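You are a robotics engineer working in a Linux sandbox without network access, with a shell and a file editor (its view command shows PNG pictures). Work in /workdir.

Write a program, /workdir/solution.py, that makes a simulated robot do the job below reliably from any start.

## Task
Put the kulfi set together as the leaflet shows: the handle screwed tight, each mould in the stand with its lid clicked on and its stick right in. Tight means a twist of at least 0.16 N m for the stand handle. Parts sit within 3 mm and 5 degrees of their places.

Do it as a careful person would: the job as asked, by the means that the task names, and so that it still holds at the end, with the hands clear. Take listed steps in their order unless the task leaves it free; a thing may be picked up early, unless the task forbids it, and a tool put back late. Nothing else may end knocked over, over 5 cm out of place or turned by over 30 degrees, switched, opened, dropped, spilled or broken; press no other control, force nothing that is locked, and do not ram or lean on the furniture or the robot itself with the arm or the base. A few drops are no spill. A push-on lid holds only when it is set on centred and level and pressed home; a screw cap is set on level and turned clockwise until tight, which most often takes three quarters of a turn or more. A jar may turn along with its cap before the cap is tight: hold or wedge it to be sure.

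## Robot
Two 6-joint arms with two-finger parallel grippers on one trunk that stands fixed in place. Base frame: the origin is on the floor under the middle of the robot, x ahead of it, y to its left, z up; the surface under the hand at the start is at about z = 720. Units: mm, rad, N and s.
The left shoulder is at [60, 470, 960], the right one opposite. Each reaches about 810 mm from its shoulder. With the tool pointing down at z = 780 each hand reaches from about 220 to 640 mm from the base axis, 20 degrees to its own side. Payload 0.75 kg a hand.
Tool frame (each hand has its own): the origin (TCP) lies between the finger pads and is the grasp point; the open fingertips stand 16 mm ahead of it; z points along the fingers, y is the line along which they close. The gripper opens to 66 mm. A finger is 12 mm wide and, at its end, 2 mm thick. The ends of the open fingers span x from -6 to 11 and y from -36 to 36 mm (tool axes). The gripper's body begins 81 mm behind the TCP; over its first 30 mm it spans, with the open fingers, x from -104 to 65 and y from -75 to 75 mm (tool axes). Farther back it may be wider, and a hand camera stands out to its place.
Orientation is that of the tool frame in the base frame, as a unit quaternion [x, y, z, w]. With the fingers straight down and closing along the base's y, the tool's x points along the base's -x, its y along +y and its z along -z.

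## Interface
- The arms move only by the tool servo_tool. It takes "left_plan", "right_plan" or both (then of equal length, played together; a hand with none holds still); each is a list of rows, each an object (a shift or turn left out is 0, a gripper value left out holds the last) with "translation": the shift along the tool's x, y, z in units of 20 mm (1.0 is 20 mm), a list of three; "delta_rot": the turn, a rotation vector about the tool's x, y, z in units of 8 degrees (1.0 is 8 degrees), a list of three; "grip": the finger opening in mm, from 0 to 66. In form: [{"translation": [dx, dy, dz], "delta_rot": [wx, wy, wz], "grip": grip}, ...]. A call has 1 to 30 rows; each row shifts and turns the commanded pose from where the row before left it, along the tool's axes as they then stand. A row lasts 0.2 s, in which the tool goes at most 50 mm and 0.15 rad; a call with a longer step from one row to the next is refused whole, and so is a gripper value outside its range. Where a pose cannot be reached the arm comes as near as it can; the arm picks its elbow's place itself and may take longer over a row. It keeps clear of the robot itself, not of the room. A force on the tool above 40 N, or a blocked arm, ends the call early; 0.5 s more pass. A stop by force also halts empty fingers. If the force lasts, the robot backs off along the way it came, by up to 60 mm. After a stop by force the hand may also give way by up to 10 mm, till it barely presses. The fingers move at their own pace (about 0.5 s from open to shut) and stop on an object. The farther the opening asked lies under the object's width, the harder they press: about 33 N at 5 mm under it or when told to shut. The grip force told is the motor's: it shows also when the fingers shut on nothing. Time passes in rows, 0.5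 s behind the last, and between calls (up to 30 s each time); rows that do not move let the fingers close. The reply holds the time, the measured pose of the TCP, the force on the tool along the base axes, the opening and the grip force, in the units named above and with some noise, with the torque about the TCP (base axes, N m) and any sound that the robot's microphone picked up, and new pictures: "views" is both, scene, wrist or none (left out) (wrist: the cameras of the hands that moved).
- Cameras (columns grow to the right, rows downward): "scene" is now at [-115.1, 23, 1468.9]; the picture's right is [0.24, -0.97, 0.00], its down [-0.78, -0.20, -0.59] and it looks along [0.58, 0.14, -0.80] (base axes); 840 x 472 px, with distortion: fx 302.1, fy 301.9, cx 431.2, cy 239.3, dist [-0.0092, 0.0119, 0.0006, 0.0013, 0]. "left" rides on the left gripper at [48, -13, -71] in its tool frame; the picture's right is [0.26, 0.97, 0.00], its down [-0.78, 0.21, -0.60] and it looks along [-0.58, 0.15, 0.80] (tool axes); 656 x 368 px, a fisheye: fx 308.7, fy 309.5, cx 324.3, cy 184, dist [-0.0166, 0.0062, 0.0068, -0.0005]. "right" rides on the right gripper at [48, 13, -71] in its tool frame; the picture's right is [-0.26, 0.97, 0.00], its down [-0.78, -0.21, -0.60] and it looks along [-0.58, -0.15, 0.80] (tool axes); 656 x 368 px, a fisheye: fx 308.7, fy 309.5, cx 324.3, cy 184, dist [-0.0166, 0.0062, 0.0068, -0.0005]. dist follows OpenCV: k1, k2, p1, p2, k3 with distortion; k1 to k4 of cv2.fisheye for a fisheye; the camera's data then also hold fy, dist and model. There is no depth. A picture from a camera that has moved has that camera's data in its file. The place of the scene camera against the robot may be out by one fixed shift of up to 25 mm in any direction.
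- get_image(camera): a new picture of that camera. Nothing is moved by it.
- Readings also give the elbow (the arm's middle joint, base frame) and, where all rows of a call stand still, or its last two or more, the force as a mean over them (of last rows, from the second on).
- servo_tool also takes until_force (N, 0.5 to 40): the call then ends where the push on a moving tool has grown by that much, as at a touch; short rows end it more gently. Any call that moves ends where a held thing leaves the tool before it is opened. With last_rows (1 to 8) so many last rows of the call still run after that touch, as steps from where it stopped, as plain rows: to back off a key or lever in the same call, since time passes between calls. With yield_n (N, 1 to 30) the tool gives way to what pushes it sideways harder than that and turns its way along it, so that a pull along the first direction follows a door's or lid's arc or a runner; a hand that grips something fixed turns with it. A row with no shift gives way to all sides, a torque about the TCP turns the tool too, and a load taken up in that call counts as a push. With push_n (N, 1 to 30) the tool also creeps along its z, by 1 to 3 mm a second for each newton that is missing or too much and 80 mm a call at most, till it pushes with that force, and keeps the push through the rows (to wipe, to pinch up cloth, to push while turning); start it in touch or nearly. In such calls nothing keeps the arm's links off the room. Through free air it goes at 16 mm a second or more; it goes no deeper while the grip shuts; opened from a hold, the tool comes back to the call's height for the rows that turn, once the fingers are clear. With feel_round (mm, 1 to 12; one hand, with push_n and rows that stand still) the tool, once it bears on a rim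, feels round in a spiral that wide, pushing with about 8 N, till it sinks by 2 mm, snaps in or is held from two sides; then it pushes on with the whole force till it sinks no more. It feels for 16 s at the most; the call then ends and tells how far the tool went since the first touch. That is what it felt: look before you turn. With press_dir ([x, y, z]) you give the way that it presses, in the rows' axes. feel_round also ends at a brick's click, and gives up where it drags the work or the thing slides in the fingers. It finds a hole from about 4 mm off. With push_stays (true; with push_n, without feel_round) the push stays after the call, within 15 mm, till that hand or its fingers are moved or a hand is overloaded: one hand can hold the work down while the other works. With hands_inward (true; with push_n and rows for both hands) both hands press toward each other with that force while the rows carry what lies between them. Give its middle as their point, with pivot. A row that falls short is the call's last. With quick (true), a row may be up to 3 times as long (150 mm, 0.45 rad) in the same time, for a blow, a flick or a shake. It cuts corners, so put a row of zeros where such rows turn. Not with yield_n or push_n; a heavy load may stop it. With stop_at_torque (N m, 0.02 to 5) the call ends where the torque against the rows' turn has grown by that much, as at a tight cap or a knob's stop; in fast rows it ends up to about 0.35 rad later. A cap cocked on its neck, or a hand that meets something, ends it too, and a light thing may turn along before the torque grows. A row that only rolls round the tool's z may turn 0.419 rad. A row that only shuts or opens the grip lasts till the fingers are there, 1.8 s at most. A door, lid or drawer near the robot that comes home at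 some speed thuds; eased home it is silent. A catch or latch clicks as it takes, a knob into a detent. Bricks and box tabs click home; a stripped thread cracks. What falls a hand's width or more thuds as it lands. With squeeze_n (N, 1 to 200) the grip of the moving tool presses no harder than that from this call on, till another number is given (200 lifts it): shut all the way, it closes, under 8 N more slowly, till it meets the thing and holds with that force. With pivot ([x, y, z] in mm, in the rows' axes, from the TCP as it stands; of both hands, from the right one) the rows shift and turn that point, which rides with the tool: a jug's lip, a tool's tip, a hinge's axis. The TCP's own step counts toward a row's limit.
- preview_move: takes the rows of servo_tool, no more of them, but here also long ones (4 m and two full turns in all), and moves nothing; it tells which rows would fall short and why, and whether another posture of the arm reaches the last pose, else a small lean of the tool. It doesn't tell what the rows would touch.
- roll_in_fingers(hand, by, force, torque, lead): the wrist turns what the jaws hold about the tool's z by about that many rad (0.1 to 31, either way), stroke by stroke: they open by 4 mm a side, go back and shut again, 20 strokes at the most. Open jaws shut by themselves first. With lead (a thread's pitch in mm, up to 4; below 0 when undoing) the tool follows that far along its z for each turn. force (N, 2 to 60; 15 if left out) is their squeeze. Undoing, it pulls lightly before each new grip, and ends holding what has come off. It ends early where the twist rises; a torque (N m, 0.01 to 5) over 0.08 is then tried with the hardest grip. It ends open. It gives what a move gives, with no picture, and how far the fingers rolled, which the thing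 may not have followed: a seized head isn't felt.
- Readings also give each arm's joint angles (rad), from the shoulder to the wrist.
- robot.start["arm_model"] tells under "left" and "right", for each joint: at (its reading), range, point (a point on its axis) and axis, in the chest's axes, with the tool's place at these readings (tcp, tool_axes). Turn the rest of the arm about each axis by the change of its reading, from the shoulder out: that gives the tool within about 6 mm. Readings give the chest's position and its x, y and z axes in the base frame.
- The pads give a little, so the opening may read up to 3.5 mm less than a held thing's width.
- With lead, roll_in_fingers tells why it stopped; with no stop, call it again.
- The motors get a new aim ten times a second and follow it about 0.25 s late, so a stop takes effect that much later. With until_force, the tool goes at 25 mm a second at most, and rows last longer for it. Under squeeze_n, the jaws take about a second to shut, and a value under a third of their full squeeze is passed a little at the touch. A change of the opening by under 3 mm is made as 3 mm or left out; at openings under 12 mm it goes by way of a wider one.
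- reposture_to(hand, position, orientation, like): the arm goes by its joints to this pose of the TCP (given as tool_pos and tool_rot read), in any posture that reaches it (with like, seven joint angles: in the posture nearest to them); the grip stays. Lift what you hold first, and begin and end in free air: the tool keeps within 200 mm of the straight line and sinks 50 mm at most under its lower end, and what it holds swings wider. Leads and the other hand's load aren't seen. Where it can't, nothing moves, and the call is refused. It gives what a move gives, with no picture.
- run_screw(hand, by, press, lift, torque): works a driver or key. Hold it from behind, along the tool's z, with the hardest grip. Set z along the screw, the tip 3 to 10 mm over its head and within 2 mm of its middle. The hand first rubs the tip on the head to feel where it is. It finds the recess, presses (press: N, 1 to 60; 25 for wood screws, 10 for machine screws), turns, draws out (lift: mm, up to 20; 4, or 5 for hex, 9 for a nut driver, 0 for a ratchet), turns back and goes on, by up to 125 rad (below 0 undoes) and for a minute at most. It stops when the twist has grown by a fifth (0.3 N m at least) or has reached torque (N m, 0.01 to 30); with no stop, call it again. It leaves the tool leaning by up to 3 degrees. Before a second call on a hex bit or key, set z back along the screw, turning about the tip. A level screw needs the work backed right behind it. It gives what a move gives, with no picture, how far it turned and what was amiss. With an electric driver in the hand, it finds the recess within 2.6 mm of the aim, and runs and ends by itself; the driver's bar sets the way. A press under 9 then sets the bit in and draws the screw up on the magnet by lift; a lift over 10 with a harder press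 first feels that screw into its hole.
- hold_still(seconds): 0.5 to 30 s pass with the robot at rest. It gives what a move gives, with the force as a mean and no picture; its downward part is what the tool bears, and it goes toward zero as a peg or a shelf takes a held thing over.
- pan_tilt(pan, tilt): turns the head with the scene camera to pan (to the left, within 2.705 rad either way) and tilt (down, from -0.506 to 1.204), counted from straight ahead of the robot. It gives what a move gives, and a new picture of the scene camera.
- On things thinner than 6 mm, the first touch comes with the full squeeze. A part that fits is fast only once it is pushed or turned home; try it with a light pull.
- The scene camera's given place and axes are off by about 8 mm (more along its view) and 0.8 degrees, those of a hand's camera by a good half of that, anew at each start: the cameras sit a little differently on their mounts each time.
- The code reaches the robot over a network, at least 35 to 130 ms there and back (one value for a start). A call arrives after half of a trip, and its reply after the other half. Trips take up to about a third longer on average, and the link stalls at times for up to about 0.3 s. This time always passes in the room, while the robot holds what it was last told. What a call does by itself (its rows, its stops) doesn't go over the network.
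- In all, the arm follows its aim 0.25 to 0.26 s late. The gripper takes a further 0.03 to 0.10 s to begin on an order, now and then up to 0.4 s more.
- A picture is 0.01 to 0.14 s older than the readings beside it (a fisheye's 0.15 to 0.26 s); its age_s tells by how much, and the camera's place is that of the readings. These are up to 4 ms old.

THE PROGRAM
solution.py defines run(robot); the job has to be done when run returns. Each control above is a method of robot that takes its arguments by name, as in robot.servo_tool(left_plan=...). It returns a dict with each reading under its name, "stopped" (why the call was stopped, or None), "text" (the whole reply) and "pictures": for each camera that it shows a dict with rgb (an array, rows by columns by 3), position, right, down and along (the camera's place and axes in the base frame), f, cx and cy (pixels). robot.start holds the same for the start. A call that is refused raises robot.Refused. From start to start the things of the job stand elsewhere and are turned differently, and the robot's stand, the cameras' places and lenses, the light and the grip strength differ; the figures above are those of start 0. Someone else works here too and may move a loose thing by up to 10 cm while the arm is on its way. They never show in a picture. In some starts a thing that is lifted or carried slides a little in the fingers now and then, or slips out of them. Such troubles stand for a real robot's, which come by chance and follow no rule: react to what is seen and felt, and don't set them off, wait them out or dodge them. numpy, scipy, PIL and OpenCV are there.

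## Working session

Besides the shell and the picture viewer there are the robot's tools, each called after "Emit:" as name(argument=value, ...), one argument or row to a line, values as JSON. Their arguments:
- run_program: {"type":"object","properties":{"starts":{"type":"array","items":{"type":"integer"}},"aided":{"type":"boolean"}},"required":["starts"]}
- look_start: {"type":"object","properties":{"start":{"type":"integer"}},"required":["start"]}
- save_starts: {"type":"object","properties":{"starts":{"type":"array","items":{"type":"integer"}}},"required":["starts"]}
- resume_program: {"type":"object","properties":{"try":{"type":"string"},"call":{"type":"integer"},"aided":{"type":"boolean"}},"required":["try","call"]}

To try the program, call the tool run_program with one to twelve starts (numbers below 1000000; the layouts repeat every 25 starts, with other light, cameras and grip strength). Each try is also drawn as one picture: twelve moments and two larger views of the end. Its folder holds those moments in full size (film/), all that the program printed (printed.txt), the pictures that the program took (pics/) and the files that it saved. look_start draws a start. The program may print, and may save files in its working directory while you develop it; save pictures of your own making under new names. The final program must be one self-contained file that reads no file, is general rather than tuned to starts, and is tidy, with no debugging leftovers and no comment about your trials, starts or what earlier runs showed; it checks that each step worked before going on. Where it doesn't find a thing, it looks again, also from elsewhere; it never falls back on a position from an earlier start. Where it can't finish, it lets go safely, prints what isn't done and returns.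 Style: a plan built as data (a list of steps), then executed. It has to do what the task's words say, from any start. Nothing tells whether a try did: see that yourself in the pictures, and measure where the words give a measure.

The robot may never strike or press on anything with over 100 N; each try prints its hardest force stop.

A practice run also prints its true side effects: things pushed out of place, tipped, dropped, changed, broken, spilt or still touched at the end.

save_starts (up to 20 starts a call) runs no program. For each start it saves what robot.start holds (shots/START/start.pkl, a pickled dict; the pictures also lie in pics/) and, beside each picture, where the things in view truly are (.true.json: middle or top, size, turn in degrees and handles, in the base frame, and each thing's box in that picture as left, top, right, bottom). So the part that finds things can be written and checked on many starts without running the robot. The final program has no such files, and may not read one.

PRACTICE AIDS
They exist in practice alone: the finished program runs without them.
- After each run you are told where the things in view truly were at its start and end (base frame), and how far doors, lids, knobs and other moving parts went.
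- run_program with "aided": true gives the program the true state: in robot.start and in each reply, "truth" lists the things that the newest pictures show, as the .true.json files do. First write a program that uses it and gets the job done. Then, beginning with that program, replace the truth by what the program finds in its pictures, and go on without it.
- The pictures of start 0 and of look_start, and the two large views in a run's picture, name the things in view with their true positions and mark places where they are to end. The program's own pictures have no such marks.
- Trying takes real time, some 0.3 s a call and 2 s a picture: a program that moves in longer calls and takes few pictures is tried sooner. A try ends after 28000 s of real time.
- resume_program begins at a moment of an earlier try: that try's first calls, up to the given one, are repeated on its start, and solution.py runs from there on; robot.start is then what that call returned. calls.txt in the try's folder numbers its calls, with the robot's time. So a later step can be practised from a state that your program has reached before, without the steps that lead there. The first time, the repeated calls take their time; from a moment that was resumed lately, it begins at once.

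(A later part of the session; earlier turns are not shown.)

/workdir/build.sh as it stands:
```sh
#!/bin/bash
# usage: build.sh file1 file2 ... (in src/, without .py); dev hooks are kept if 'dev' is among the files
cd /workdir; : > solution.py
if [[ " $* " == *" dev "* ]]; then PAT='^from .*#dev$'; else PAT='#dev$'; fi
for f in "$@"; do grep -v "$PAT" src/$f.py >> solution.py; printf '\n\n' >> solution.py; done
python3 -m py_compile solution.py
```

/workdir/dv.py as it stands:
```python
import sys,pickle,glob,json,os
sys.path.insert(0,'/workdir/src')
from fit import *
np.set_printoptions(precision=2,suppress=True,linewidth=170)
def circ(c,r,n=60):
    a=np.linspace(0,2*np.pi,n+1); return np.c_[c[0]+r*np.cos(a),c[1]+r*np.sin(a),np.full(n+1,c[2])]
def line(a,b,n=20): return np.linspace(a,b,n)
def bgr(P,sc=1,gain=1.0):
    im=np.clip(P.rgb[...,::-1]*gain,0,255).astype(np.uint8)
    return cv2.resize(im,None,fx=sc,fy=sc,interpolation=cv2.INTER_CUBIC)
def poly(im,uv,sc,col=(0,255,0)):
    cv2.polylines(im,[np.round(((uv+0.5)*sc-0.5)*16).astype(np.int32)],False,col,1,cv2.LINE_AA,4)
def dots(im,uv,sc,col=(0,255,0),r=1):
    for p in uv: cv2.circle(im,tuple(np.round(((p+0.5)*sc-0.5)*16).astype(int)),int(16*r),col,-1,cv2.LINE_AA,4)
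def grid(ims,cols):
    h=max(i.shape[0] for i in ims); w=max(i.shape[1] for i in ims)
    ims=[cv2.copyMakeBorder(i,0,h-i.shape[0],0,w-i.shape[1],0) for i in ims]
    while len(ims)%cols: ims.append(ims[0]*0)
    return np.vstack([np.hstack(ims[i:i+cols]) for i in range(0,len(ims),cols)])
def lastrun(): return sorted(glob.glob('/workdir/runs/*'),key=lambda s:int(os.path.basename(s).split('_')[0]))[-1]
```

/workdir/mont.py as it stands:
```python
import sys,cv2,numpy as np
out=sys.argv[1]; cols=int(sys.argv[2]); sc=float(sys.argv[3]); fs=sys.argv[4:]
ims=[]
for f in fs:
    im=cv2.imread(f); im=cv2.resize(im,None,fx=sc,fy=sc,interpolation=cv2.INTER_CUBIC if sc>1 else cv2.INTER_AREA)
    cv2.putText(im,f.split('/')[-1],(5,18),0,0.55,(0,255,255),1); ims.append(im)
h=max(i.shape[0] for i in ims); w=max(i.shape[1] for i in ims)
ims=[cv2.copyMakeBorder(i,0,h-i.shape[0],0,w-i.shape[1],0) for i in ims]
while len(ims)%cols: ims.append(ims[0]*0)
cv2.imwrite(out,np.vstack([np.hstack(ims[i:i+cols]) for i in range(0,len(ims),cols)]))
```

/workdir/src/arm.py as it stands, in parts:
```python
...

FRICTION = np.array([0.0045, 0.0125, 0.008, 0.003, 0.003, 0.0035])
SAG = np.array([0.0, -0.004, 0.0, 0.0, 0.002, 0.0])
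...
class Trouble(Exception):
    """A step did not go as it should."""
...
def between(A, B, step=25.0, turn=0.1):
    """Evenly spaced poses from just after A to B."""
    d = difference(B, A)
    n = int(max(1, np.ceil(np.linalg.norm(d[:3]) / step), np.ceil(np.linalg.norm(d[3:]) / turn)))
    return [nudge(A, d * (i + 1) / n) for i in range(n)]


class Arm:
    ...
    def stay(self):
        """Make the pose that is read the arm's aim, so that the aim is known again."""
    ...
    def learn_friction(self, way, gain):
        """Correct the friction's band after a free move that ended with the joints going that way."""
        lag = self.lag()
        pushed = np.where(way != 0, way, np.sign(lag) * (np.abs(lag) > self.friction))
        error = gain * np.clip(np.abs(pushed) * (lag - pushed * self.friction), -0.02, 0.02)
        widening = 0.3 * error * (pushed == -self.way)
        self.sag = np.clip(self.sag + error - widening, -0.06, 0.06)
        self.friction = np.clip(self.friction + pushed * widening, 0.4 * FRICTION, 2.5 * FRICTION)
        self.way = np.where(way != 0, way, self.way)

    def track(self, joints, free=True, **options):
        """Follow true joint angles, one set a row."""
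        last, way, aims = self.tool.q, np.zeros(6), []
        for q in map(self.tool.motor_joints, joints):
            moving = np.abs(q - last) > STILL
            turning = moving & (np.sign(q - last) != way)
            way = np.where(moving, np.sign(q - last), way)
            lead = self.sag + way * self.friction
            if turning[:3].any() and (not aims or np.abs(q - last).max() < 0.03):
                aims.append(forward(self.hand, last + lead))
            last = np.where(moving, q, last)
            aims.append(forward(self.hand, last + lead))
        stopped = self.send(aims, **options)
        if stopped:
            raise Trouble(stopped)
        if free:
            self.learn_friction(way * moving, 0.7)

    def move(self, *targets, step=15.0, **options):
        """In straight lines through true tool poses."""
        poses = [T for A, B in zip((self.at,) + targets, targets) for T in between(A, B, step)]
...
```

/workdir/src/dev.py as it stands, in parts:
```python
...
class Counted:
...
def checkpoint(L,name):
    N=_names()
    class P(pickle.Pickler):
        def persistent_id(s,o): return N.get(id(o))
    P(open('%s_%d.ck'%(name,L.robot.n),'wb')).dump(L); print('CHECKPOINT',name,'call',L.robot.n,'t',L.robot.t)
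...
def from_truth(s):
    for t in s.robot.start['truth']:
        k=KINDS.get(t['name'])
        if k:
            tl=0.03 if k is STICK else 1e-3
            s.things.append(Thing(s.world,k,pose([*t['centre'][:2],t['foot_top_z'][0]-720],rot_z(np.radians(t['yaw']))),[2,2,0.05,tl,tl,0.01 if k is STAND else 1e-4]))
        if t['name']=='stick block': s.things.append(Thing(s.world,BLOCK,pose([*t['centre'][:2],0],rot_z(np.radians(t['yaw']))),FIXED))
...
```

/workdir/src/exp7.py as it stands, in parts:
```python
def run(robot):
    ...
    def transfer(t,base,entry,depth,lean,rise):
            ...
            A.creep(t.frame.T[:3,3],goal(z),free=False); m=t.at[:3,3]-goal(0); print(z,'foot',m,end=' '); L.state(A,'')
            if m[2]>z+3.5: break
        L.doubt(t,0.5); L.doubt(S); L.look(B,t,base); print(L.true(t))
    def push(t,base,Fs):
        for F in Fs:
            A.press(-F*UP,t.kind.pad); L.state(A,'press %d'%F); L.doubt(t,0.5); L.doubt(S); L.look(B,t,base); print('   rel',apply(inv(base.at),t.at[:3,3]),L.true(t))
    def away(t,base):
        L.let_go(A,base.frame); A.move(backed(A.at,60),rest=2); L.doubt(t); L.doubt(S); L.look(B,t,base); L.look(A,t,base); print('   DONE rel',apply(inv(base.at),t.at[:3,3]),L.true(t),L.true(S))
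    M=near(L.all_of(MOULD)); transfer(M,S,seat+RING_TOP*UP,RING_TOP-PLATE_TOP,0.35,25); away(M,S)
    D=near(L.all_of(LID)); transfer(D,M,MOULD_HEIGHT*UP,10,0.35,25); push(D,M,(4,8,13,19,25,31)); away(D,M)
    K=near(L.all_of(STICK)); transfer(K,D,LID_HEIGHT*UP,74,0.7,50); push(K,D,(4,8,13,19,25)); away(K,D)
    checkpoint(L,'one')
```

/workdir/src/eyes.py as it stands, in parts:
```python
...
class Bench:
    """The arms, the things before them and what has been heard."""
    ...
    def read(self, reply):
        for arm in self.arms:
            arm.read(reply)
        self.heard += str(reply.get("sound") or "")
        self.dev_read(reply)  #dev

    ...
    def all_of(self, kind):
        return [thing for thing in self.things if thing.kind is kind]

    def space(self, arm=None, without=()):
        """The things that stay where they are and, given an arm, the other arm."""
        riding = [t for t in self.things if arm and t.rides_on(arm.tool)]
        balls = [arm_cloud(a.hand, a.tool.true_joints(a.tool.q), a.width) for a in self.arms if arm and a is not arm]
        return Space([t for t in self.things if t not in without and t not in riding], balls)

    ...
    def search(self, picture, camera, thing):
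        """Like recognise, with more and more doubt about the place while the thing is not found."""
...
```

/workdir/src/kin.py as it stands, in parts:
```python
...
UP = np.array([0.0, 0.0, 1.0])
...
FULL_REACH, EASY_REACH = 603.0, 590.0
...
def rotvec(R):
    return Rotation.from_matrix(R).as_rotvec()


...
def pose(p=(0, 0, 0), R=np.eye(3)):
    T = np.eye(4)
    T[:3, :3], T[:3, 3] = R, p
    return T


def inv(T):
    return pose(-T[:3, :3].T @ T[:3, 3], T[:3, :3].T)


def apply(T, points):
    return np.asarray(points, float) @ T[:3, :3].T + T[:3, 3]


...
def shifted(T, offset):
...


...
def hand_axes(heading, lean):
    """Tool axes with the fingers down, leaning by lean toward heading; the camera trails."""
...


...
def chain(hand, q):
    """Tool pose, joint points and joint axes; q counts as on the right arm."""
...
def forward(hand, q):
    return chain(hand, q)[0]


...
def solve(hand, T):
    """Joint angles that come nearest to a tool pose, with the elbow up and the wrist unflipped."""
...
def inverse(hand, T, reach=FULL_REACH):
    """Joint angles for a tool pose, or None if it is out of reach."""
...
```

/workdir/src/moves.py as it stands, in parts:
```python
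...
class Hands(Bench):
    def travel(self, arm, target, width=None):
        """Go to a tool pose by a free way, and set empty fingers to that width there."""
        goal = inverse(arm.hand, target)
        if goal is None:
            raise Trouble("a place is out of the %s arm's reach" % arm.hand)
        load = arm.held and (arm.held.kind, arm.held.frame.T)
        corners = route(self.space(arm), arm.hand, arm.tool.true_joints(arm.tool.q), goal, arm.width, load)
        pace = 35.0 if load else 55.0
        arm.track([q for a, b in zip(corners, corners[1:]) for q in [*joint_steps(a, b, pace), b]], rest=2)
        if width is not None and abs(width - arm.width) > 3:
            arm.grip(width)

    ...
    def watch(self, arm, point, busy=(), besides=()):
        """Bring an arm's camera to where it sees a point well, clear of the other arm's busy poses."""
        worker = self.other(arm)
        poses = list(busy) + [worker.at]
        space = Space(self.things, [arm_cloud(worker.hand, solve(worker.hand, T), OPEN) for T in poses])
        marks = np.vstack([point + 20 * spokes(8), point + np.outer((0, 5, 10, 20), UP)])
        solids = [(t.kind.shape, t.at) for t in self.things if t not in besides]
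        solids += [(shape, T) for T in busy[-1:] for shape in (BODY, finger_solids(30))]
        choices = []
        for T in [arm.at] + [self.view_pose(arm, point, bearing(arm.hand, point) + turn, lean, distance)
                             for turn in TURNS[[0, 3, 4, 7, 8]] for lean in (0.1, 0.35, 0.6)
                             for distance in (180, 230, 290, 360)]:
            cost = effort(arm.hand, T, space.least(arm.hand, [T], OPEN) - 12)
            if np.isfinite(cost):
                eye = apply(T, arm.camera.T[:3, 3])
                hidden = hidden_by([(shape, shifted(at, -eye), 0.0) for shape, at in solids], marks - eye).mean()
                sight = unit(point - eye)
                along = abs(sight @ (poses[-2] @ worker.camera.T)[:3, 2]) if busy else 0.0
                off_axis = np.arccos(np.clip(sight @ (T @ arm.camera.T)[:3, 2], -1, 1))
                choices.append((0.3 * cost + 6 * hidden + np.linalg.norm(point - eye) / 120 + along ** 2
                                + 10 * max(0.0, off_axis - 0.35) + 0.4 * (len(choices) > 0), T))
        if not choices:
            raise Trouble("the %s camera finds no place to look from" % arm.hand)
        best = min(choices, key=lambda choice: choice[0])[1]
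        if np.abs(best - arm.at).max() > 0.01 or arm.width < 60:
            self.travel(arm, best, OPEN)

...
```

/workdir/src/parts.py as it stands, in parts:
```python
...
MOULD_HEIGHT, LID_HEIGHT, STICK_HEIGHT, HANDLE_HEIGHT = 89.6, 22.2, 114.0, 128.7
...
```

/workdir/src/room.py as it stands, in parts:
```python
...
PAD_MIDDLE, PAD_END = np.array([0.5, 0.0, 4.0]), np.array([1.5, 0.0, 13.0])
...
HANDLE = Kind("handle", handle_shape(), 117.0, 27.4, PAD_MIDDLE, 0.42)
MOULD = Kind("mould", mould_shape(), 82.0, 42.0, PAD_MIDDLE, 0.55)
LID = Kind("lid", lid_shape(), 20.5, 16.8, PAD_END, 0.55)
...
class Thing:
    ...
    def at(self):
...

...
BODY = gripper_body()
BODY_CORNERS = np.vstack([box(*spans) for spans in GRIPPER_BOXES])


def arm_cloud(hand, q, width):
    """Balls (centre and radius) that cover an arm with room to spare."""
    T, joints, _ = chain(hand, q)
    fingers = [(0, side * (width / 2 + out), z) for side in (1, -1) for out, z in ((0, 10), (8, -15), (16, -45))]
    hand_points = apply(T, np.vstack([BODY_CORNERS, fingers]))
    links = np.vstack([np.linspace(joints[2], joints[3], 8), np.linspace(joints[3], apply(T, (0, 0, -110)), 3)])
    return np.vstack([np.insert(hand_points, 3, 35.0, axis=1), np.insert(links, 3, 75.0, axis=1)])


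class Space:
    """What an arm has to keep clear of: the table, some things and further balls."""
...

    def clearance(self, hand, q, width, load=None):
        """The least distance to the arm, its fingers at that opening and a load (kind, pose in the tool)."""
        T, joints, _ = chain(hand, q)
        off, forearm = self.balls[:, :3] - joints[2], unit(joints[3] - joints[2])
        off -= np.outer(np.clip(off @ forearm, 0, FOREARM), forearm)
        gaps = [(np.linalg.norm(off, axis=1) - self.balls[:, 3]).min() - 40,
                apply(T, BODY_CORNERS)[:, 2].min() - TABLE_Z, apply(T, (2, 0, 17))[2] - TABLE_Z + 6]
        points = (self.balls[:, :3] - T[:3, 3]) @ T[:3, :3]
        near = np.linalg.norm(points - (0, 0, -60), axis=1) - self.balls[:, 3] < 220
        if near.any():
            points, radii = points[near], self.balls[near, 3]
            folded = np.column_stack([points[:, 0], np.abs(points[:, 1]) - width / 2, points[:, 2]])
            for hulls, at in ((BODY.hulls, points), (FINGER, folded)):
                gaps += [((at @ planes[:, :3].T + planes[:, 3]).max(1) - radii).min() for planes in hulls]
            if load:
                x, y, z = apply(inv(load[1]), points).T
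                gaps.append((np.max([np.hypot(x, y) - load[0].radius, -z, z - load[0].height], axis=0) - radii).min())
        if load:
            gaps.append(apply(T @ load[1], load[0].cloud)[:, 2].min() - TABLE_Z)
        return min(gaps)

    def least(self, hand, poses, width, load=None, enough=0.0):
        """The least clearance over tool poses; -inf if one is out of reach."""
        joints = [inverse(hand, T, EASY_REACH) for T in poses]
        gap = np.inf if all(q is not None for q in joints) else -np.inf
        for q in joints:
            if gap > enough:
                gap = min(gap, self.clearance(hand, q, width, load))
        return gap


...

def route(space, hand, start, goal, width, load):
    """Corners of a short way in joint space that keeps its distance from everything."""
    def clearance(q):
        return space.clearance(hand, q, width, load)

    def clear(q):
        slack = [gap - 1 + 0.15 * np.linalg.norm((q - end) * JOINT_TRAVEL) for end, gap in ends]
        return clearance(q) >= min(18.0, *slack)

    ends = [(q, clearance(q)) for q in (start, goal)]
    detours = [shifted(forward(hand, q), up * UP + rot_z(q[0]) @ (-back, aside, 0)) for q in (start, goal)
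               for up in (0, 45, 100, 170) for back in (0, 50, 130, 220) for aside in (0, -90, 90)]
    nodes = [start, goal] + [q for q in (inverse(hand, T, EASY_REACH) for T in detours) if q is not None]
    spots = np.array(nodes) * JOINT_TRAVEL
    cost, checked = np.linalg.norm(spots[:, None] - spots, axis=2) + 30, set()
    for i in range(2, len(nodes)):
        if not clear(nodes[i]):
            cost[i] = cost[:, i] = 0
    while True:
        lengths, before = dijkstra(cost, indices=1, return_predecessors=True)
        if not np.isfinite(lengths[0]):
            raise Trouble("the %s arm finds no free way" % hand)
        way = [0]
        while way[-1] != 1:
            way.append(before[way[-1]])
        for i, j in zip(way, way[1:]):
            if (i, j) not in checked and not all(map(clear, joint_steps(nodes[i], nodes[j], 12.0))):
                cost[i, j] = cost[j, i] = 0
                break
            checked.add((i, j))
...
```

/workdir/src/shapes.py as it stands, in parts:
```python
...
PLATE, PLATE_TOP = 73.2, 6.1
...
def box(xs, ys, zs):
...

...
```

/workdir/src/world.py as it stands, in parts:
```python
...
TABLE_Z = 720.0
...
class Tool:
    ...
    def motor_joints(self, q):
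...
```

View /workdir/v/a.png

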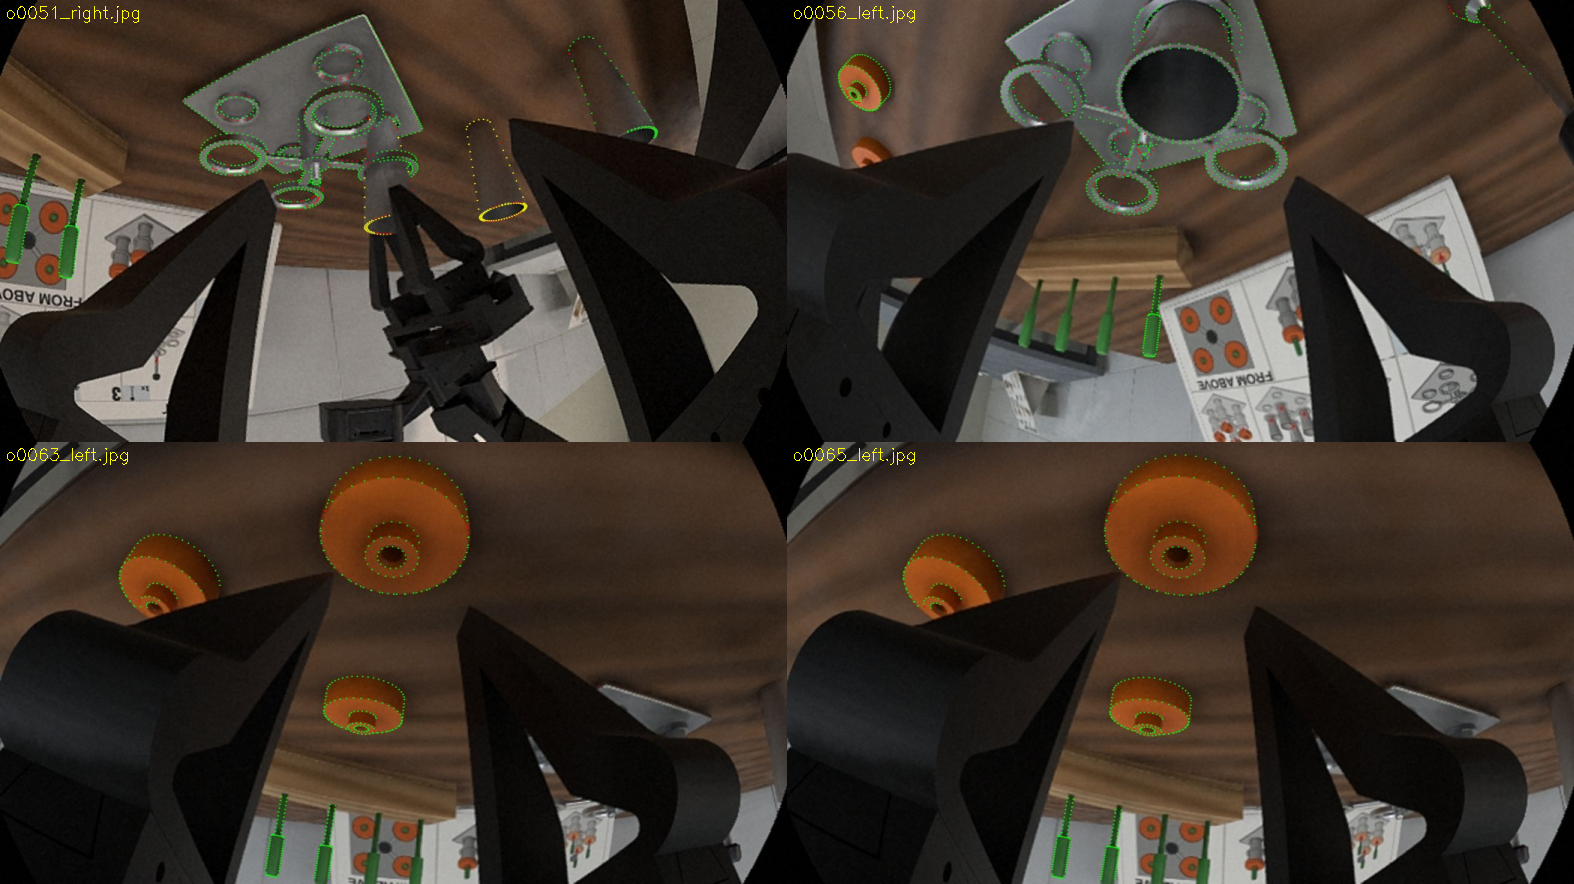

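View /workdir/runs/012_start0/film.png

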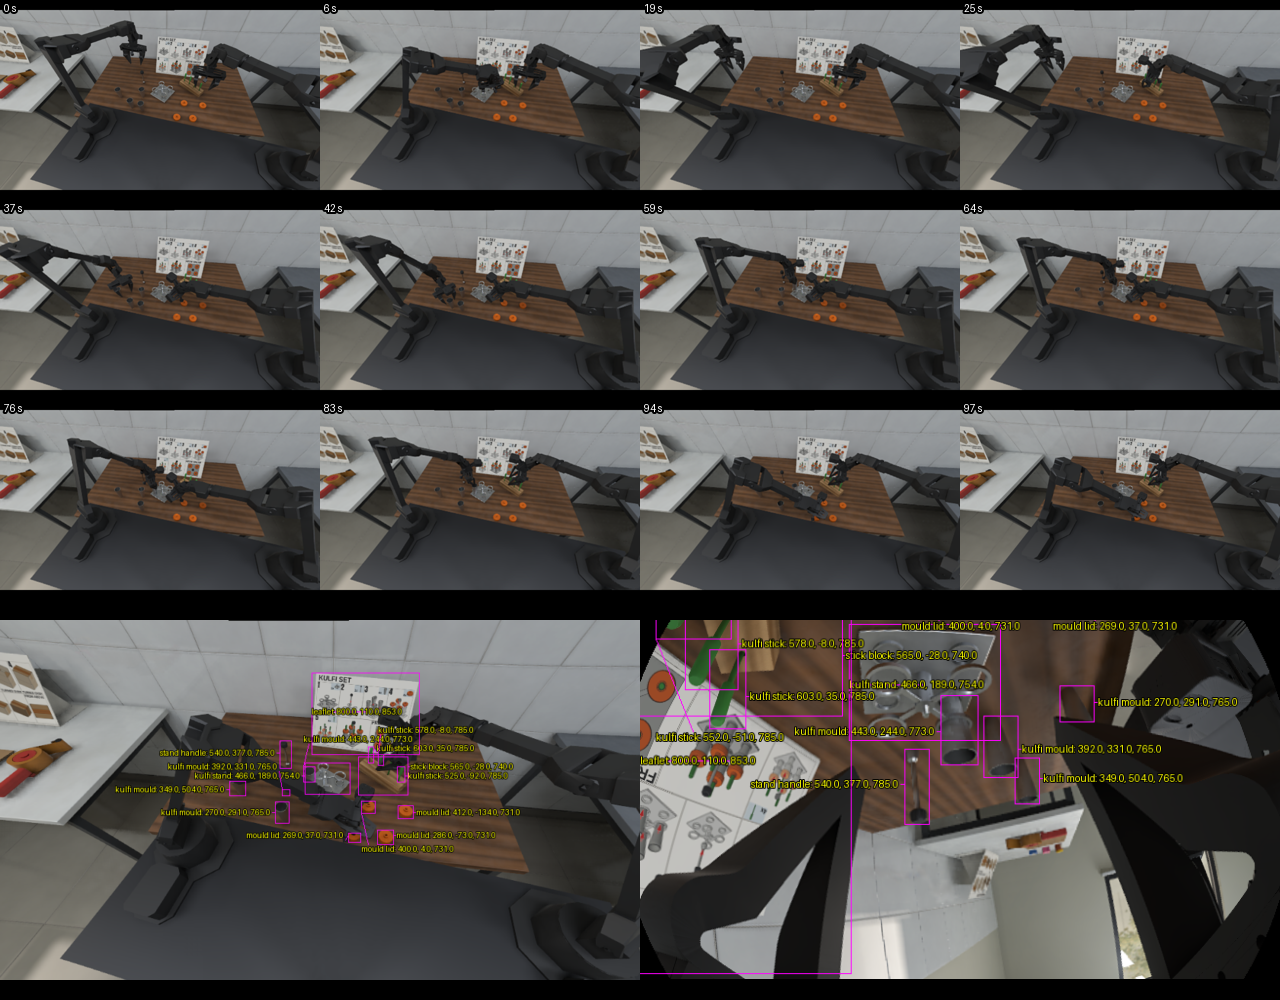

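```bash
cd /workdir && cat > src/exp8.py <<'E'
def run(robot):
    L=Hands(Counted(robot)); L.from_truth(); A,B=L.arms
    L.travel(B,pose([330,-250,960],hand_axes(0.3,0.2)))
    def row(a,T):
        s=inv(a)@T; return {"translation": (s[:3, 3] / 20).tolist(),"delta_rot": (rotvec(s[:3, :3]) / np.radians(8)).tolist()}
    rng=np.random.default_rng(0); log=[]
    for i in range(70):
        R=hand_axes(rng.uniform(-0.5,2.3),rng.uniform(0,0.7)); y=rng.uniform(-200,40); z=rng.uniform(745,800)
        Ts=[pose([420,-200,900],R),pose([400,y-60,z],R)]+[pose([x,y-60*(x-190)/210,z],R) for x in np.arange(380,190,-7)]
        rows=[row(a,b) for a,b in zip([B.aim]+Ts,Ts)]
        try: r=robot.preview_move(right_plan=rows)
        except robot.Refused as e: print(e); continue
        if i<3: print(r['text'][:900])
        log.append((Ts,r['text']))
    pickle.dump(log,open('log.pkl','wb'))
    T=pose([260,-250,800],hand_axes(0,0.5)); rows=[]; a=B.aim
    for X in between(a,T): rows.append(row(a,X)); a=X
    r=robot.servo_tool(right_plan=rows); print({k:v for k,v in r.items() if k!='text'})
E
./build.sh kin cam fit shapes parts world arm room eyes moves dev exp8
```

```text
(no output)
```

Emit:
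run_program(
  starts=[0],
  aided=true,
)

```text
start 0: the program ran to its end; ended at 11 s after 72 calls; force stops 0; side effects: none; picture: runs/013_start0/film.png
truly, at the start (base frame, mm): kulfi stand middle [466.0, 189.0, 754.0], turned -113.0 degrees; kulfi mould middle [270.0, 291.0, 765.0], turned 1.0 degrees; kulfi stick middle [603.0, 35.0, 785.0], turned -121.0 degrees; kulfi mould middle [276.0, 373.0, 765.0], turned 137.0 degrees; kulfi stick middle [578.0, -8.0, 785.0], turned -121.0 degrees; kulfi mould middle [392.0, 331.0, 765.0], turned -141.0 degrees; kulfi stick middle [552.0, -51.0, 785.0], turned -121.0 degrees; kulfi mould middle [349.0, 504.0, 765.0], turned 122.0 degrees; kulfi stick middle [525.0, -92.0, 785.0], turned -121.0 degrees; mould lid middle [269.0, 37.0, 731.0], turned -55.0 degrees; mould lid middle [286.0, -73.0, 731.0], turned -88.0 degrees; mould lid middle [400.0, 4.0, 731.0], turned -97.0 degrees; mould lid middle [412.0, -134.0, 731.0], turned -80.0 degrees; stand handle middle [540.0, 377.0, 785.0], turned -69.0 degrees; stick block middle [565.0, -28.0, 740.0], turned -121.0 degrees
truly, at the end (base frame, mm): kulfi stand middle [466.0, 189.0, 754.0], turned -113.0 degrees; kulfi mould middle [270.0, 291.0, 765.0], turned 1.0 degrees; kulfi stick middle [603.0, 35.0, 785.0], turned -121.0 degrees; kulfi mould middle [276.0, 373.0, 765.0], turned 137.0 degrees; kulfi stick middle [578.0, -8.0, 785.0], turned -121.0 degrees; kulfi mould middle [392.0, 331.0, 765.0], turned -141.0 degrees; kulfi stick middle [552.0, -51.0, 785.0], turned -121.0 degrees; kulfi mould middle [349.0, 504.0, 765.0], turned 122.0 degrees; kulfi stick middle [525.0, -92.0, 785.0], turned -121.0 degrees; mould lid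 middle [269.0, 37.0, 731.0], turned -55.0 degrees; mould lid middle [286.0, -73.0, 731.0], turned -88.0 degrees; mould lid middle [400.0, 4.0, 731.0], turned -97.0 degrees; mould lid middle [412.0, -134.0, 731.0], turned -80.0 degrees; stand handle middle [540.0, 377.0, 785.0], turned -69.0 degrees; stick block middle [565.0, -28.0, 740.0], turned -121.0 degrees
h': 65.9, 'right_finger_force': 0.0, 'right_joint angles': [1.115, 0.161, 0.0, 2.503, -1.143, 0.489, 2.157], 'right_elbow': [106.9, -374.0, 1247.1], "right joints allow a turn about the tool's z of": [0.698, -0.873], 'chest position': [-0.0, 0.1, 960.0], 'chest axes': [[1.0, 0.0, 0.0], [0.0, 1.0, 0.0], [0.0, 0.0, 1.0]], 'head pan, tilt': [0.246, 0.934], 'truth': [{'name': 'kulfi stand', 'centre': [466.0, 189.0, 754.0], 'size': [146.0, 146.0, 68.0], 'yaw': -113.0, 'tilt': 0, 'foot_top_z': [720.0, 788.0]}, {'name': 'kulfi mould', 'centre': [270.0, 291.0, 765.0], 'size': [42.0, 42.0, 90.0], 'yaw': 1.0, 'tilt': 0, 'foot_top_z': [720.0, 810.0]}, {'name': 'kulfi stick', 'centre': [603.0, 35.0, 785.0], 'size': [13.0, 13.0, 114.0], 'yaw': -121.0, 'tilt': 2, 'foot_top_z': [728.0, 842.0]}, {'name': 'kulfi mould', 'centre': [276.0, 373.0, 765.0], 'size': [42.0, 42.0, 90.0], 'yaw': 137.0, 'tilt': 0, 'foot_top_z': [720.0, 810.0]}, {'name': 'kulfi stick', 'centre': [578.0, -8.0, 785.0], 'size': [13.0, 13.0, 114.0], 'yaw': -121.0, 'tilt': 2, 'foot_top_z': [728.0, 842.0]}, {'name': 'kulfi mould', 'centre': [392.0, 331.0, 765.0], 'size': [42.0, 42.0, 90.0], 'yaw': -141.0, 'tilt': 0, 'foot_top_z': [720.0, 810.0]}, {'name': 'kulfi stick', 'centre': [552.0, -51.0, 785.0], 'size': [13.0, 13.0, 114.0], 'yaw': -121.0, 'tilt': 2, 'foot_top_z': [728.0, 842.0]}, {'name': 'kulfi mould', 'centre': [349.0, 504.0, 765.0], 'size': [42.0, 42.0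, 90.0], 'yaw': 122.0, 'tilt': 0, 'foot_top_z': [720.0, 810.0]}, {'name': 'kulfi stick', 'centre': [525.0, -92.0, 785.0], 'size': [13.0, 13.0, 114.0], 'yaw': -121.0, 'tilt': 2, 'foot_top_z': [728.0, 842.0]}, {'name': 'mould lid', 'centre': [269.0, 37.0, 731.0], 'size': [49.0, 49.0, 22.0], 'yaw': -55.0, 'tilt': 0, 'foot_top_z': [720.0, 742.0]}, {'name': 'mould lid', 'centre': [286.0, -73.0, 731.0], 'size': [49.0, 49.0, 22.0], 'yaw': -88.0, 'tilt': 0, 'foot_top_z': [720.0, 742.0]}, {'name': 'mould lid', 'centre': [400.0, 4.0, 731.0], 'size': [49.0, 49.0, 22.0], 'yaw': -97.0, 'tilt': 0, 'foot_top_z': [720.0, 742.0]}, {'name': 'mould lid', 'centre': [412.0, -134.0, 731.0], 'size': [49.0, 49.0, 22.0], 'yaw': -80.0, 'tilt': 0, 'foot_top_z': [720.0, 742.0]}, {'name': 'stand handle', 'centre': [540.0, 377.0, 785.0], 'size': [28.0, 28.0, 129.0], 'yaw': -69.0, 'tilt': 0, 'foot_top_z': [720.0, 849.0]}, {'name': 'stick block', 'centre': [565.0, -28.0, 740.0], 'size': [200.0, 60.0, 40.0], 'yaw': -121.0, 'tilt': 0, 'foot_top_z': [720.0, 760.0]}], 'pictures': {}}
```

```bash
cd /workdir && cut -c1-900 runs/013_start0/printed.txt | head -30
```

```text
right hand would fall short: row 22, 23, 24, 25, 26, 27, 28, 29, 30 (row 22: the arm would meet the robot's body; short by 9.0 mm and 0.0 rad; no clear posture reaches the last pose from here)
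right hand would fall short: row 26, 27, 28, 29, 30 (row 26: the arm would meet the robot's body; short by 10.0 mm and 0.0 rad; no clear posture reaches the last pose from here)
right hand would fall short: row 13, 14, 15, 16, 17, 18, 19, 20, 21, 22, 23, 24, 25, 26, 27, 28, 29, 30 (row 13: joint 4, 6 at its end (1 is at the shoulder); short by 9.0 mm and 0.017 rad; no clear posture reaches the last pose from here)
{'stopped': None, 'time': 10.8, 'left_tool_pos': [443.6, 352.3, 1004.9], 'left_tool_rot': [0.001, 1.0, 0.004, -0.009], 'left_force': [-0.9, 0.6, 0.1], 'left_moment': [-0.11, -0.14, -0.04], 'left_gripper_width': 65.9, 'left_finger_force': 0.1, 'left_joint angles': [0.3, 0.166, 0.0, 1.545, -0.003, 1.452, 0.297], 'left_elbow': [163.0, 437.8, 1245.9], 'right_tool_pos': [264.8, -246.0, 805.8], 'right_tool_rot': [0.004, 0.968, 0.011, 0.251], 'right_force': [1.9, 1.3, 3.3], 'right_moment': [-0.09, 0.02, -0.05], 'right_gripper_width': 65.9, 'right_finger_force': 0.0, 'right_joint angles': [1.115, 0.161, 0.0, 2.503, -1.143, 0.489, 2.157], 'right_elbow': [106.9, -374.0, 1247.1], "right joints allow a turn about the tool's z of": [0.698, -0.873], 'chest position': [-0.0, 0.1, 960.0], 'chest axes': [[1.0, 0.0, 0.0], [0.0, 1.0, 0.0], [0.0, 0.0, 1.0]], 'head pan, tilt': [0.246, 0.934], 'truth': [{'nam
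```

```bash
cd /workdir && cat > t17.py <<'E'
from dv import *
from room import *
import re
L=pickle.load(open('runs/013_start0/log.pkl','rb')); D=[]
for Ts,t in L:
    m=re.search(r'\(row (\d+): ([^;]*);',t)
    if m and 'body' in m[2]: D.append((Ts[int(m[1])-2],Ts[int(m[1])-1]))
    else: print(m and m[2],t[:40])
print(len(D))
def gap(T,Z0,Z1):
    # largest x of an edge at heights Z1..Z0 that the modelled hand still clears
    S=Space([]); ys=np.arange(-450,150,6.); lo,hi=50,300
    q=solve('right',T)
    for _ in range(9):
        x=(lo+hi)/2; S.balls=np.array([(xx,y,z,0) for y in ys for z in np.linspace(Z1,Z0,4) for xx in (x,x-20,x-45,x-70,x-100,x-130)])
        if S.clearance('right',q,66)>0: lo=x
        else: hi=x
    return lo
for Z0,Z1 in((833,820),(833,800),(833,760),(820,800),(845,820),(800,780)):
    g=np.array([gap(a,Z0,Z1) for a,b in D]); print(Z0,Z1,np.percentile(g,[0,10,50,90,100]).round(),g.std().round(1))
E
python3 t17.py; python3 mont.py v/a.png 2 1 shots/4/pics/000_scene.png shots/9/pics/000_scene.png
```

```text
joint 4, 6 at its end (1 is at the shoulder) right hand would fall short: row 13, 14,
the arm can't take that pose from this posture right hand would fall short: row 2, 3, 4
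joint 4, 6 at its end (1 is at the shoulder) right hand would fall short: row 8, 9, 1
the arm can't take that pose from this posture right hand would fall short: row 2, 3, 4
the arm can't take that pose from this posture right hand would fall short: row 2, 3, 4
the arm can't take that pose from this posture right hand would fall short: row 2, 3, 4
joint 4, 6 at its end (1 is at the shoulder) right hand would fall short: row 18, 19,
joint 4, 6 at its end (1 is at the shoulder) right hand would fall short: row 21, 22,
62
833 820 [122. 140. 168. 174. 175.] 13.3
833 800 [122. 140. 168. 174. 175.] 13.5
833 760 [122. 140. 168. 174. 175.] 13.4
820 800 [138. 151. 175. 180. 192.] 11.4
845 820 [114. 134. 161. 170. 175.] 14.3
800 780 [149. 167. 186. 211. 240.] 17.6
```

View /workdir/v/a.png

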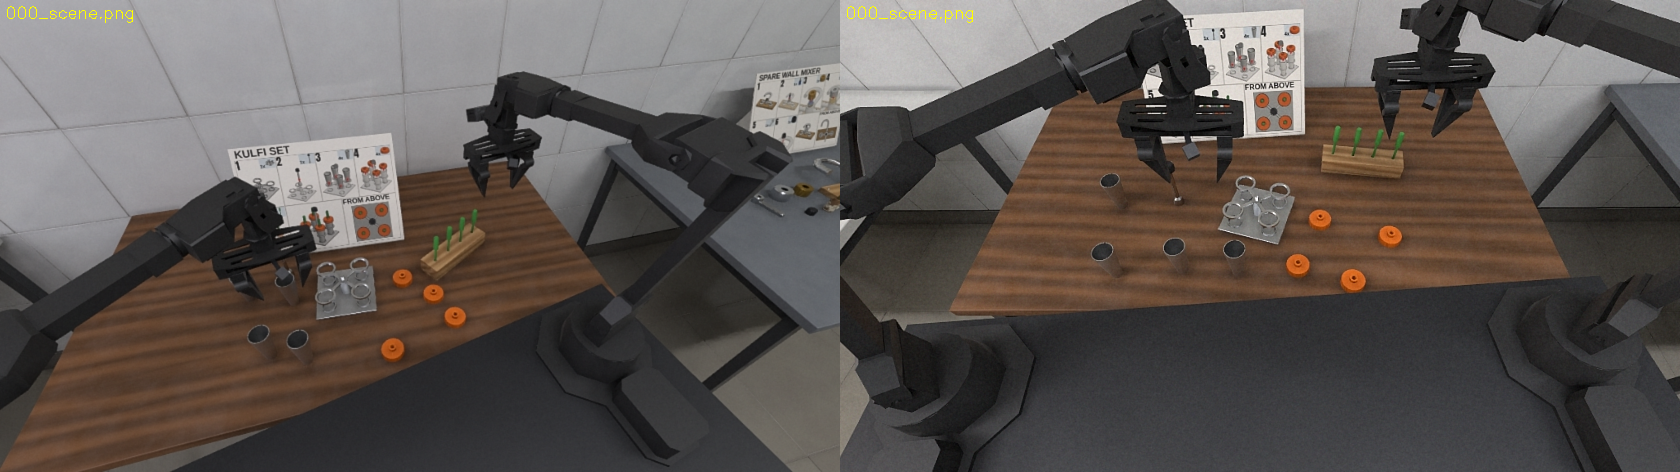

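```bash
cd /workdir
python3 - <<'E'
def sub(f,*pairs):
    s=open('/workdir/src/'+f).read()
    for a,b in pairs:
        assert a in s,(f,a)
        s=s.replace(a,b)
    open('/workdir/src/'+f,'w').write(s)
open('/workdir/sub.py','w').write('''def sub(f,*pairs):
    s=open('/workdir/src/'+f).read()
    for a,b in pairs:
        assert a in s,(f,a)
        s=s.replace(a,b)
    open('/workdir/src/'+f,'w').write(s)
''')
sub('room.py',
('''    def clearance(self, hand, q, width, load=None):''','''    def clearance(self, arm, q, width, load=None):'''),
('''        T, joints, _ = chain(hand, q)
        off,''','''        T, joints, _ = chain(arm.hand, q)
        body = apply(T, BODY_EDGES)
        off,'''),
('''                apply(T, BODY_CORNERS)[:, 2].min() - TABLE_Z, apply(T, (2, 0, 17))[2] - TABLE_Z + 6]
''','''                body[:, 2].min() - TABLE_Z, apply(T, (2, 0, 17))[2] - TABLE_Z + 6]
        if platform_gap(body) < 50:
            gaps += [platform_gap(body) + 8, platform_gap(apply(forward(arm.hand, arm.tool.motor_joints(q)), BODY_EDGES))]
'''),
('''            gaps.append(apply(T @ load[1], load[0].cloud)[:, 2].min() - TABLE_Z)''','''            carried_points = apply(T @ load[1], load[0].cloud)
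            gaps += [carried_points[:, 2].min() - TABLE_Z, platform_gap(carried_points)]'''),
('def least(self, hand, poses','def least(self, arm, poses'),
('joints = [inverse(hand, T, EASY_REACH) for T in poses]','joints = [inverse(arm.hand, T, EASY_REACH) for T in poses]'),
('self.clearance(hand, q, width, load))','self.clearance(arm, q, width, load))'),
('def route(space, hand, start','def route(space, arm, start'),
('space.clearance(hand, q','space.clearance(arm, q'),
('shifted(forward(hand, q), up','shifted(forward(arm.hand, q), up'),
('(inverse(hand, T, EASY_REACH) for T in detours)','(inverse(arm.hand, T, EASY_REACH) for T in detours)'),
('no free way" % hand','no free way" % arm.hand'),
('''BODY_CORNERS = np.vstack([box(*spans) for spans in GRIPPER_BOXES])
''','''BODY_CORNERS = np.vstack([box(*spans) for spans in GRIPPER_BOXES])
BODY_EDGES = np.vstack([box(*[np.linspace(*span, 9) if i == k else span for i, span in enumerate(spans)])
                        for spans in GRIPPER_BOXES for k in range(3)])
PLATFORM_FRONT, PLATFORM_TOP = 180.0, 838.0


def platform_gap(points):
    """The distance to the platform that the arms stand on."""
    return np.maximum(points[:, 0] - PLATFORM_FRONT, points[:, 2] - PLATFORM_TOP).min()
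'''))
sub('moves.py',('route(self.space(arm), arm.hand,','route(self.space(arm), arm,'),('space.least(arm.hand,','space.least(arm,'))
sub('arm.py',('''        if stopped:
            raise Trouble(stopped)
        if free:
            self.learn_friction(way * moving, 0.7)''','''        if stopped:
            raise Trouble(stopped)
        if free and np.linalg.norm(forward(self.hand, joints[-1])[:3, 3] - self.at[:3, 3]) > 20:
            self.stay()
            raise Trouble("the %s arm fell short" % self.hand)
        if free:
            self.learn_friction(way * moving, 0.7)'''),
('0.4 * FRICTION, 2.5 * FRICTION','0.4 * FRICTION, FRICTION + 0.012'),
('FRICTION = np.array([0.0045, 0.0125, 0.008, 0.003, 0.003, 0.0035])','FRICTION = np.array([0.0045, 0.0115, 0.008, 0.004, 0.003, 0.005])'))
sub('room.py',('82.0, 42.0, PAD_MIDDLE, 0.55','82.0, 42.0, PAD_MIDDLE, 0.4'))
sub('exp7.py',('RING_TOP-PLATE_TOP,0.35','RING_TOP-8,0.35'),("D=near(L.all_of(LID)); transfer(D,M,MOULD_HEIGHT*UP,10,0.35,25)","checkpoint(L,'m'); D=near(L.all_of(LID)); transfer(D,M,MOULD_HEIGHT*UP,10,0.25,25)"))
E
./build.sh kin cam fit shapes parts world arm room eyes moves dev exp7
```

```text
(no output)
```

Emit:
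run_program(
  starts=[0],
  aided=true,
)

```text
start 0: the program crashed; ended at 82 s after 58 calls; force stops 0; side effects: none; picture: runs/014_start0/film.png
truly, at the start (base frame, mm): kulfi stand middle [466.0, 189.0, 754.0], turned -113.0 degrees; kulfi mould middle [270.0, 291.0, 765.0], turned 1.0 degrees; kulfi stick middle [603.0, 35.0, 785.0], turned -121.0 degrees; kulfi mould middle [276.0, 373.0, 765.0], turned 137.0 degrees; kulfi stick middle [578.0, -8.0, 785.0], turned -121.0 degrees; kulfi mould middle [392.0, 331.0, 765.0], turned -141.0 degrees; kulfi stick middle [552.0, -51.0, 785.0], turned -121.0 degrees; kulfi mould middle [349.0, 504.0, 765.0], turned 122.0 degrees; kulfi stick middle [525.0, -92.0, 785.0], turned -121.0 degrees; mould lid middle [269.0, 37.0, 731.0], turned -55.0 degrees; mould lid middle [286.0, -73.0, 731.0], turned -88.0 degrees; mould lid middle [400.0, 4.0, 731.0], turned -97.0 degrees; mould lid middle [412.0, -134.0, 731.0], turned -80.0 degrees; stand handle middle [540.0, 377.0, 785.0], turned -69.0 degrees; stick block middle [565.0, -28.0, 740.0], turned -121.0 degrees
truly, at the end (base frame, mm): kulfi stand middle [466.0, 189.0, 754.0], turned -113.0 degrees; kulfi mould middle [270.0, 291.0, 765.0], turned 1.0 degrees; kulfi stick middle [603.0, 35.0, 785.0], turned -121.0 degrees; kulfi mould middle [443.0, 244.0, 773.0], turned -155.0 degrees; kulfi stick middle [578.0, -8.0, 785.0], turned -121.0 degrees; kulfi mould middle [392.0, 331.0, 765.0], turned -141.0 degrees; kulfi stick middle [552.0, -51.0, 785.0], turned -121.0 degrees; kulfi mould middle [349.0, 504.0, 765.0], turned 122.0 degrees; kulfi stick middle [525.0, -92.0, 785.0], turned -121.0 degrees; mould lid middle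 [269.0, 37.0, 731.0], turned -55.0 degrees; mould lid middle [286.0, -73.0, 731.0], turned -88.0 degrees; mould lid middle [400.0, 4.0, 731.0], turned -97.0 degrees; mould lid middle [412.0, -134.0, 731.0], turned -80.0 degrees; stand handle middle [540.0, 377.0, 785.0], turned -69.0 degrees; stick block middle [565.0, -28.0, 740.0], turned -121.0 degrees; leaflet middle [800.0, 110.0, 853.0], turned -87.0 degrees
44.58] F [ 1.1 -0.7  3.3] M [ 0.06  0.12 -0.01] w 40.7 lag [-4. 11.  8. -3. -5.  7.]
-24 foot [ -0.08  -0.33 -24.53]  t 72.2 tcp [442.91 245.47 835.97] F [-1.2  1.2  2.6] M [ 0.03  0.1  -0.02] w 40.7 lag [-4.  9.  4. -3. -3.  8.]
-32 foot [ -1.02   0.26 -31.7 ]  t 73.3 tcp [442.38 245.95 828.79] F [-4.2  1.9  3.5] M [ 0.03  0.09 -0.02] w 40.7 lag [ 5. 12. -2. -4. -5.  9.]
-40 foot [  0.35  -0.54 -40.27]  t 74.5 tcp [443.75 245.2  820.22] F [-3.8  1.   4. ] M [0.08 0.12 0.  ] w 40.7 lag [ 1. 10. -3. -2. -3.  6.]
-46 foot [  0.23  -0.24 -44.76]  t 75.7 tcp [443.82 245.55 815.73] F [-7.5  2.3  5.9] M [0.03 0.1  0.02] w 40.7 lag [ 4. 14. -7. -2. -5.  6.]
-52 foot [  3.73  -2.74 -47.63]  t 77.1 tcp [445.23 244.43 812.87] F [ 2.5 -1.1 10.1] M [ 0.01  0.2  -0.02] w 39.6 lag [-0. 20. 13.  2. -4.  7.]
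  look 53 right stand n725 s0.70 x2; mould n61 s0.48 x20 | 
('TRUE', [444.0, 244.0, 773.0], -155.0, 3, [727.0, 820.0], 'est', [444.2, 245.8, 772.0], np.float64(1.4))
  look 57 right stand n729 s0.70 x1; mould n112 s0.55 x12 | 
  look 58 left stand n610 s0.67 x3; mould n110 s0.79 x14 | 
   DONE rel [-42.32 -43.22   8.14] ('TRUE', [443.0, 244.0, 773.0], -155.0, 0, [728.0, 818.0], 'est', [441.5, 246.5, 772.7], np.float64(0.4)) ('TRUE', [466.0, 189.0, 754.0], -113.0, 0, [720.0, 788.0], 'est', [465.5, 191.4, 753.9], np.float64(0.1))
CHECKPOINT m call 58 t 81.4
PLAN lid 0.30688099214643993 -2.1668257434164238 3.1623229348647843 -0.5300480064366974
Traceback (most recent call last):
  File "solution.py", line 1370, in run
    checkpoint(L,'m'); D=near(L.all_of(LID)); transfer(D,M,MOULD_HEIGHT*UP,10,0.25,25); push(D,M,(4,8,13,19,25,31)); away(D,M)
                                              ~~~~~~~~^^^^^^^^^^^^^^^^^^^^^^^^^^^^^^^^
  File "solution.py", line 1354, in transfer
    L.watch(B,goal(3),[grasp_pose(t.kind,t.at,h1,lean),grasp_pose(t.kind,pose(goal(-depth)),h2,lean),grasp_pose(t.kind,pose(goal(10)),h2,lean)],[t]); L.look(B,base)
    ~~~~~~~^^^^^^^^^^^^^^^^^^^^^^^^^^^^^^^^^^^^^^^^^^^^^^^^^^^^^^^^^^^^^^^^^^^^^^^^^^^^^^^^^^^^^^^^^^^^^^^^^^^^^^^^^^^^^^^^^^^^^^^^^^^^^^^^^^^^^^^^^
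  File "solution.py", line 1231, in watch
    raise Trouble("the %s camera finds no place to look from" % arm.hand)
<run_path>.Trouble: the right camera finds no place to look from
```

```bash
cd /workdir; sed -n '/CHECKPOINT m /,$p' runs/014_start0/printed.txt | sed 's/np.float64//' | cut -c1-170
```

```text
CHECKPOINT m call 58 t 81.4
PLAN lid 0.30688099214643993 -2.1668257434164238 3.1623229348647843 -0.5300480064366974
Traceback (most recent call last):
  File "solution.py", line 1370, in run
    checkpoint(L,'m'); D=near(L.all_of(LID)); transfer(D,M,MOULD_HEIGHT*UP,10,0.25,25); push(D,M,(4,8,13,19,25,31)); away(D,M)
                                              ~~~~~~~~^^^^^^^^^^^^^^^^^^^^^^^^^^^^^^^^
  File "solution.py", line 1354, in transfer
    L.watch(B,goal(3),[grasp_pose(t.kind,t.at,h1,lean),grasp_pose(t.kind,pose(goal(-depth)),h2,lean),grasp_pose(t.kind,pose(goal(10)),h2,lean)],[t]); L.look(B,base)
    ~~~~~~~^^^^^^^^^^^^^^^^^^^^^^^^^^^^^^^^^^^^^^^^^^^^^^^^^^^^^^^^^^^^^^^^^^^^^^^^^^^^^^^^^^^^^^^^^^^^^^^^^^^^^^^^^^^^^^^^^^^^^^^^^^^^^^^^^^^^^^^^^
  File "solution.py", line 1231, in watch
    raise Trouble("the %s camera finds no place to look from" % arm.hand)
<run_path>.Trouble: the right camera finds no place to look from
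```

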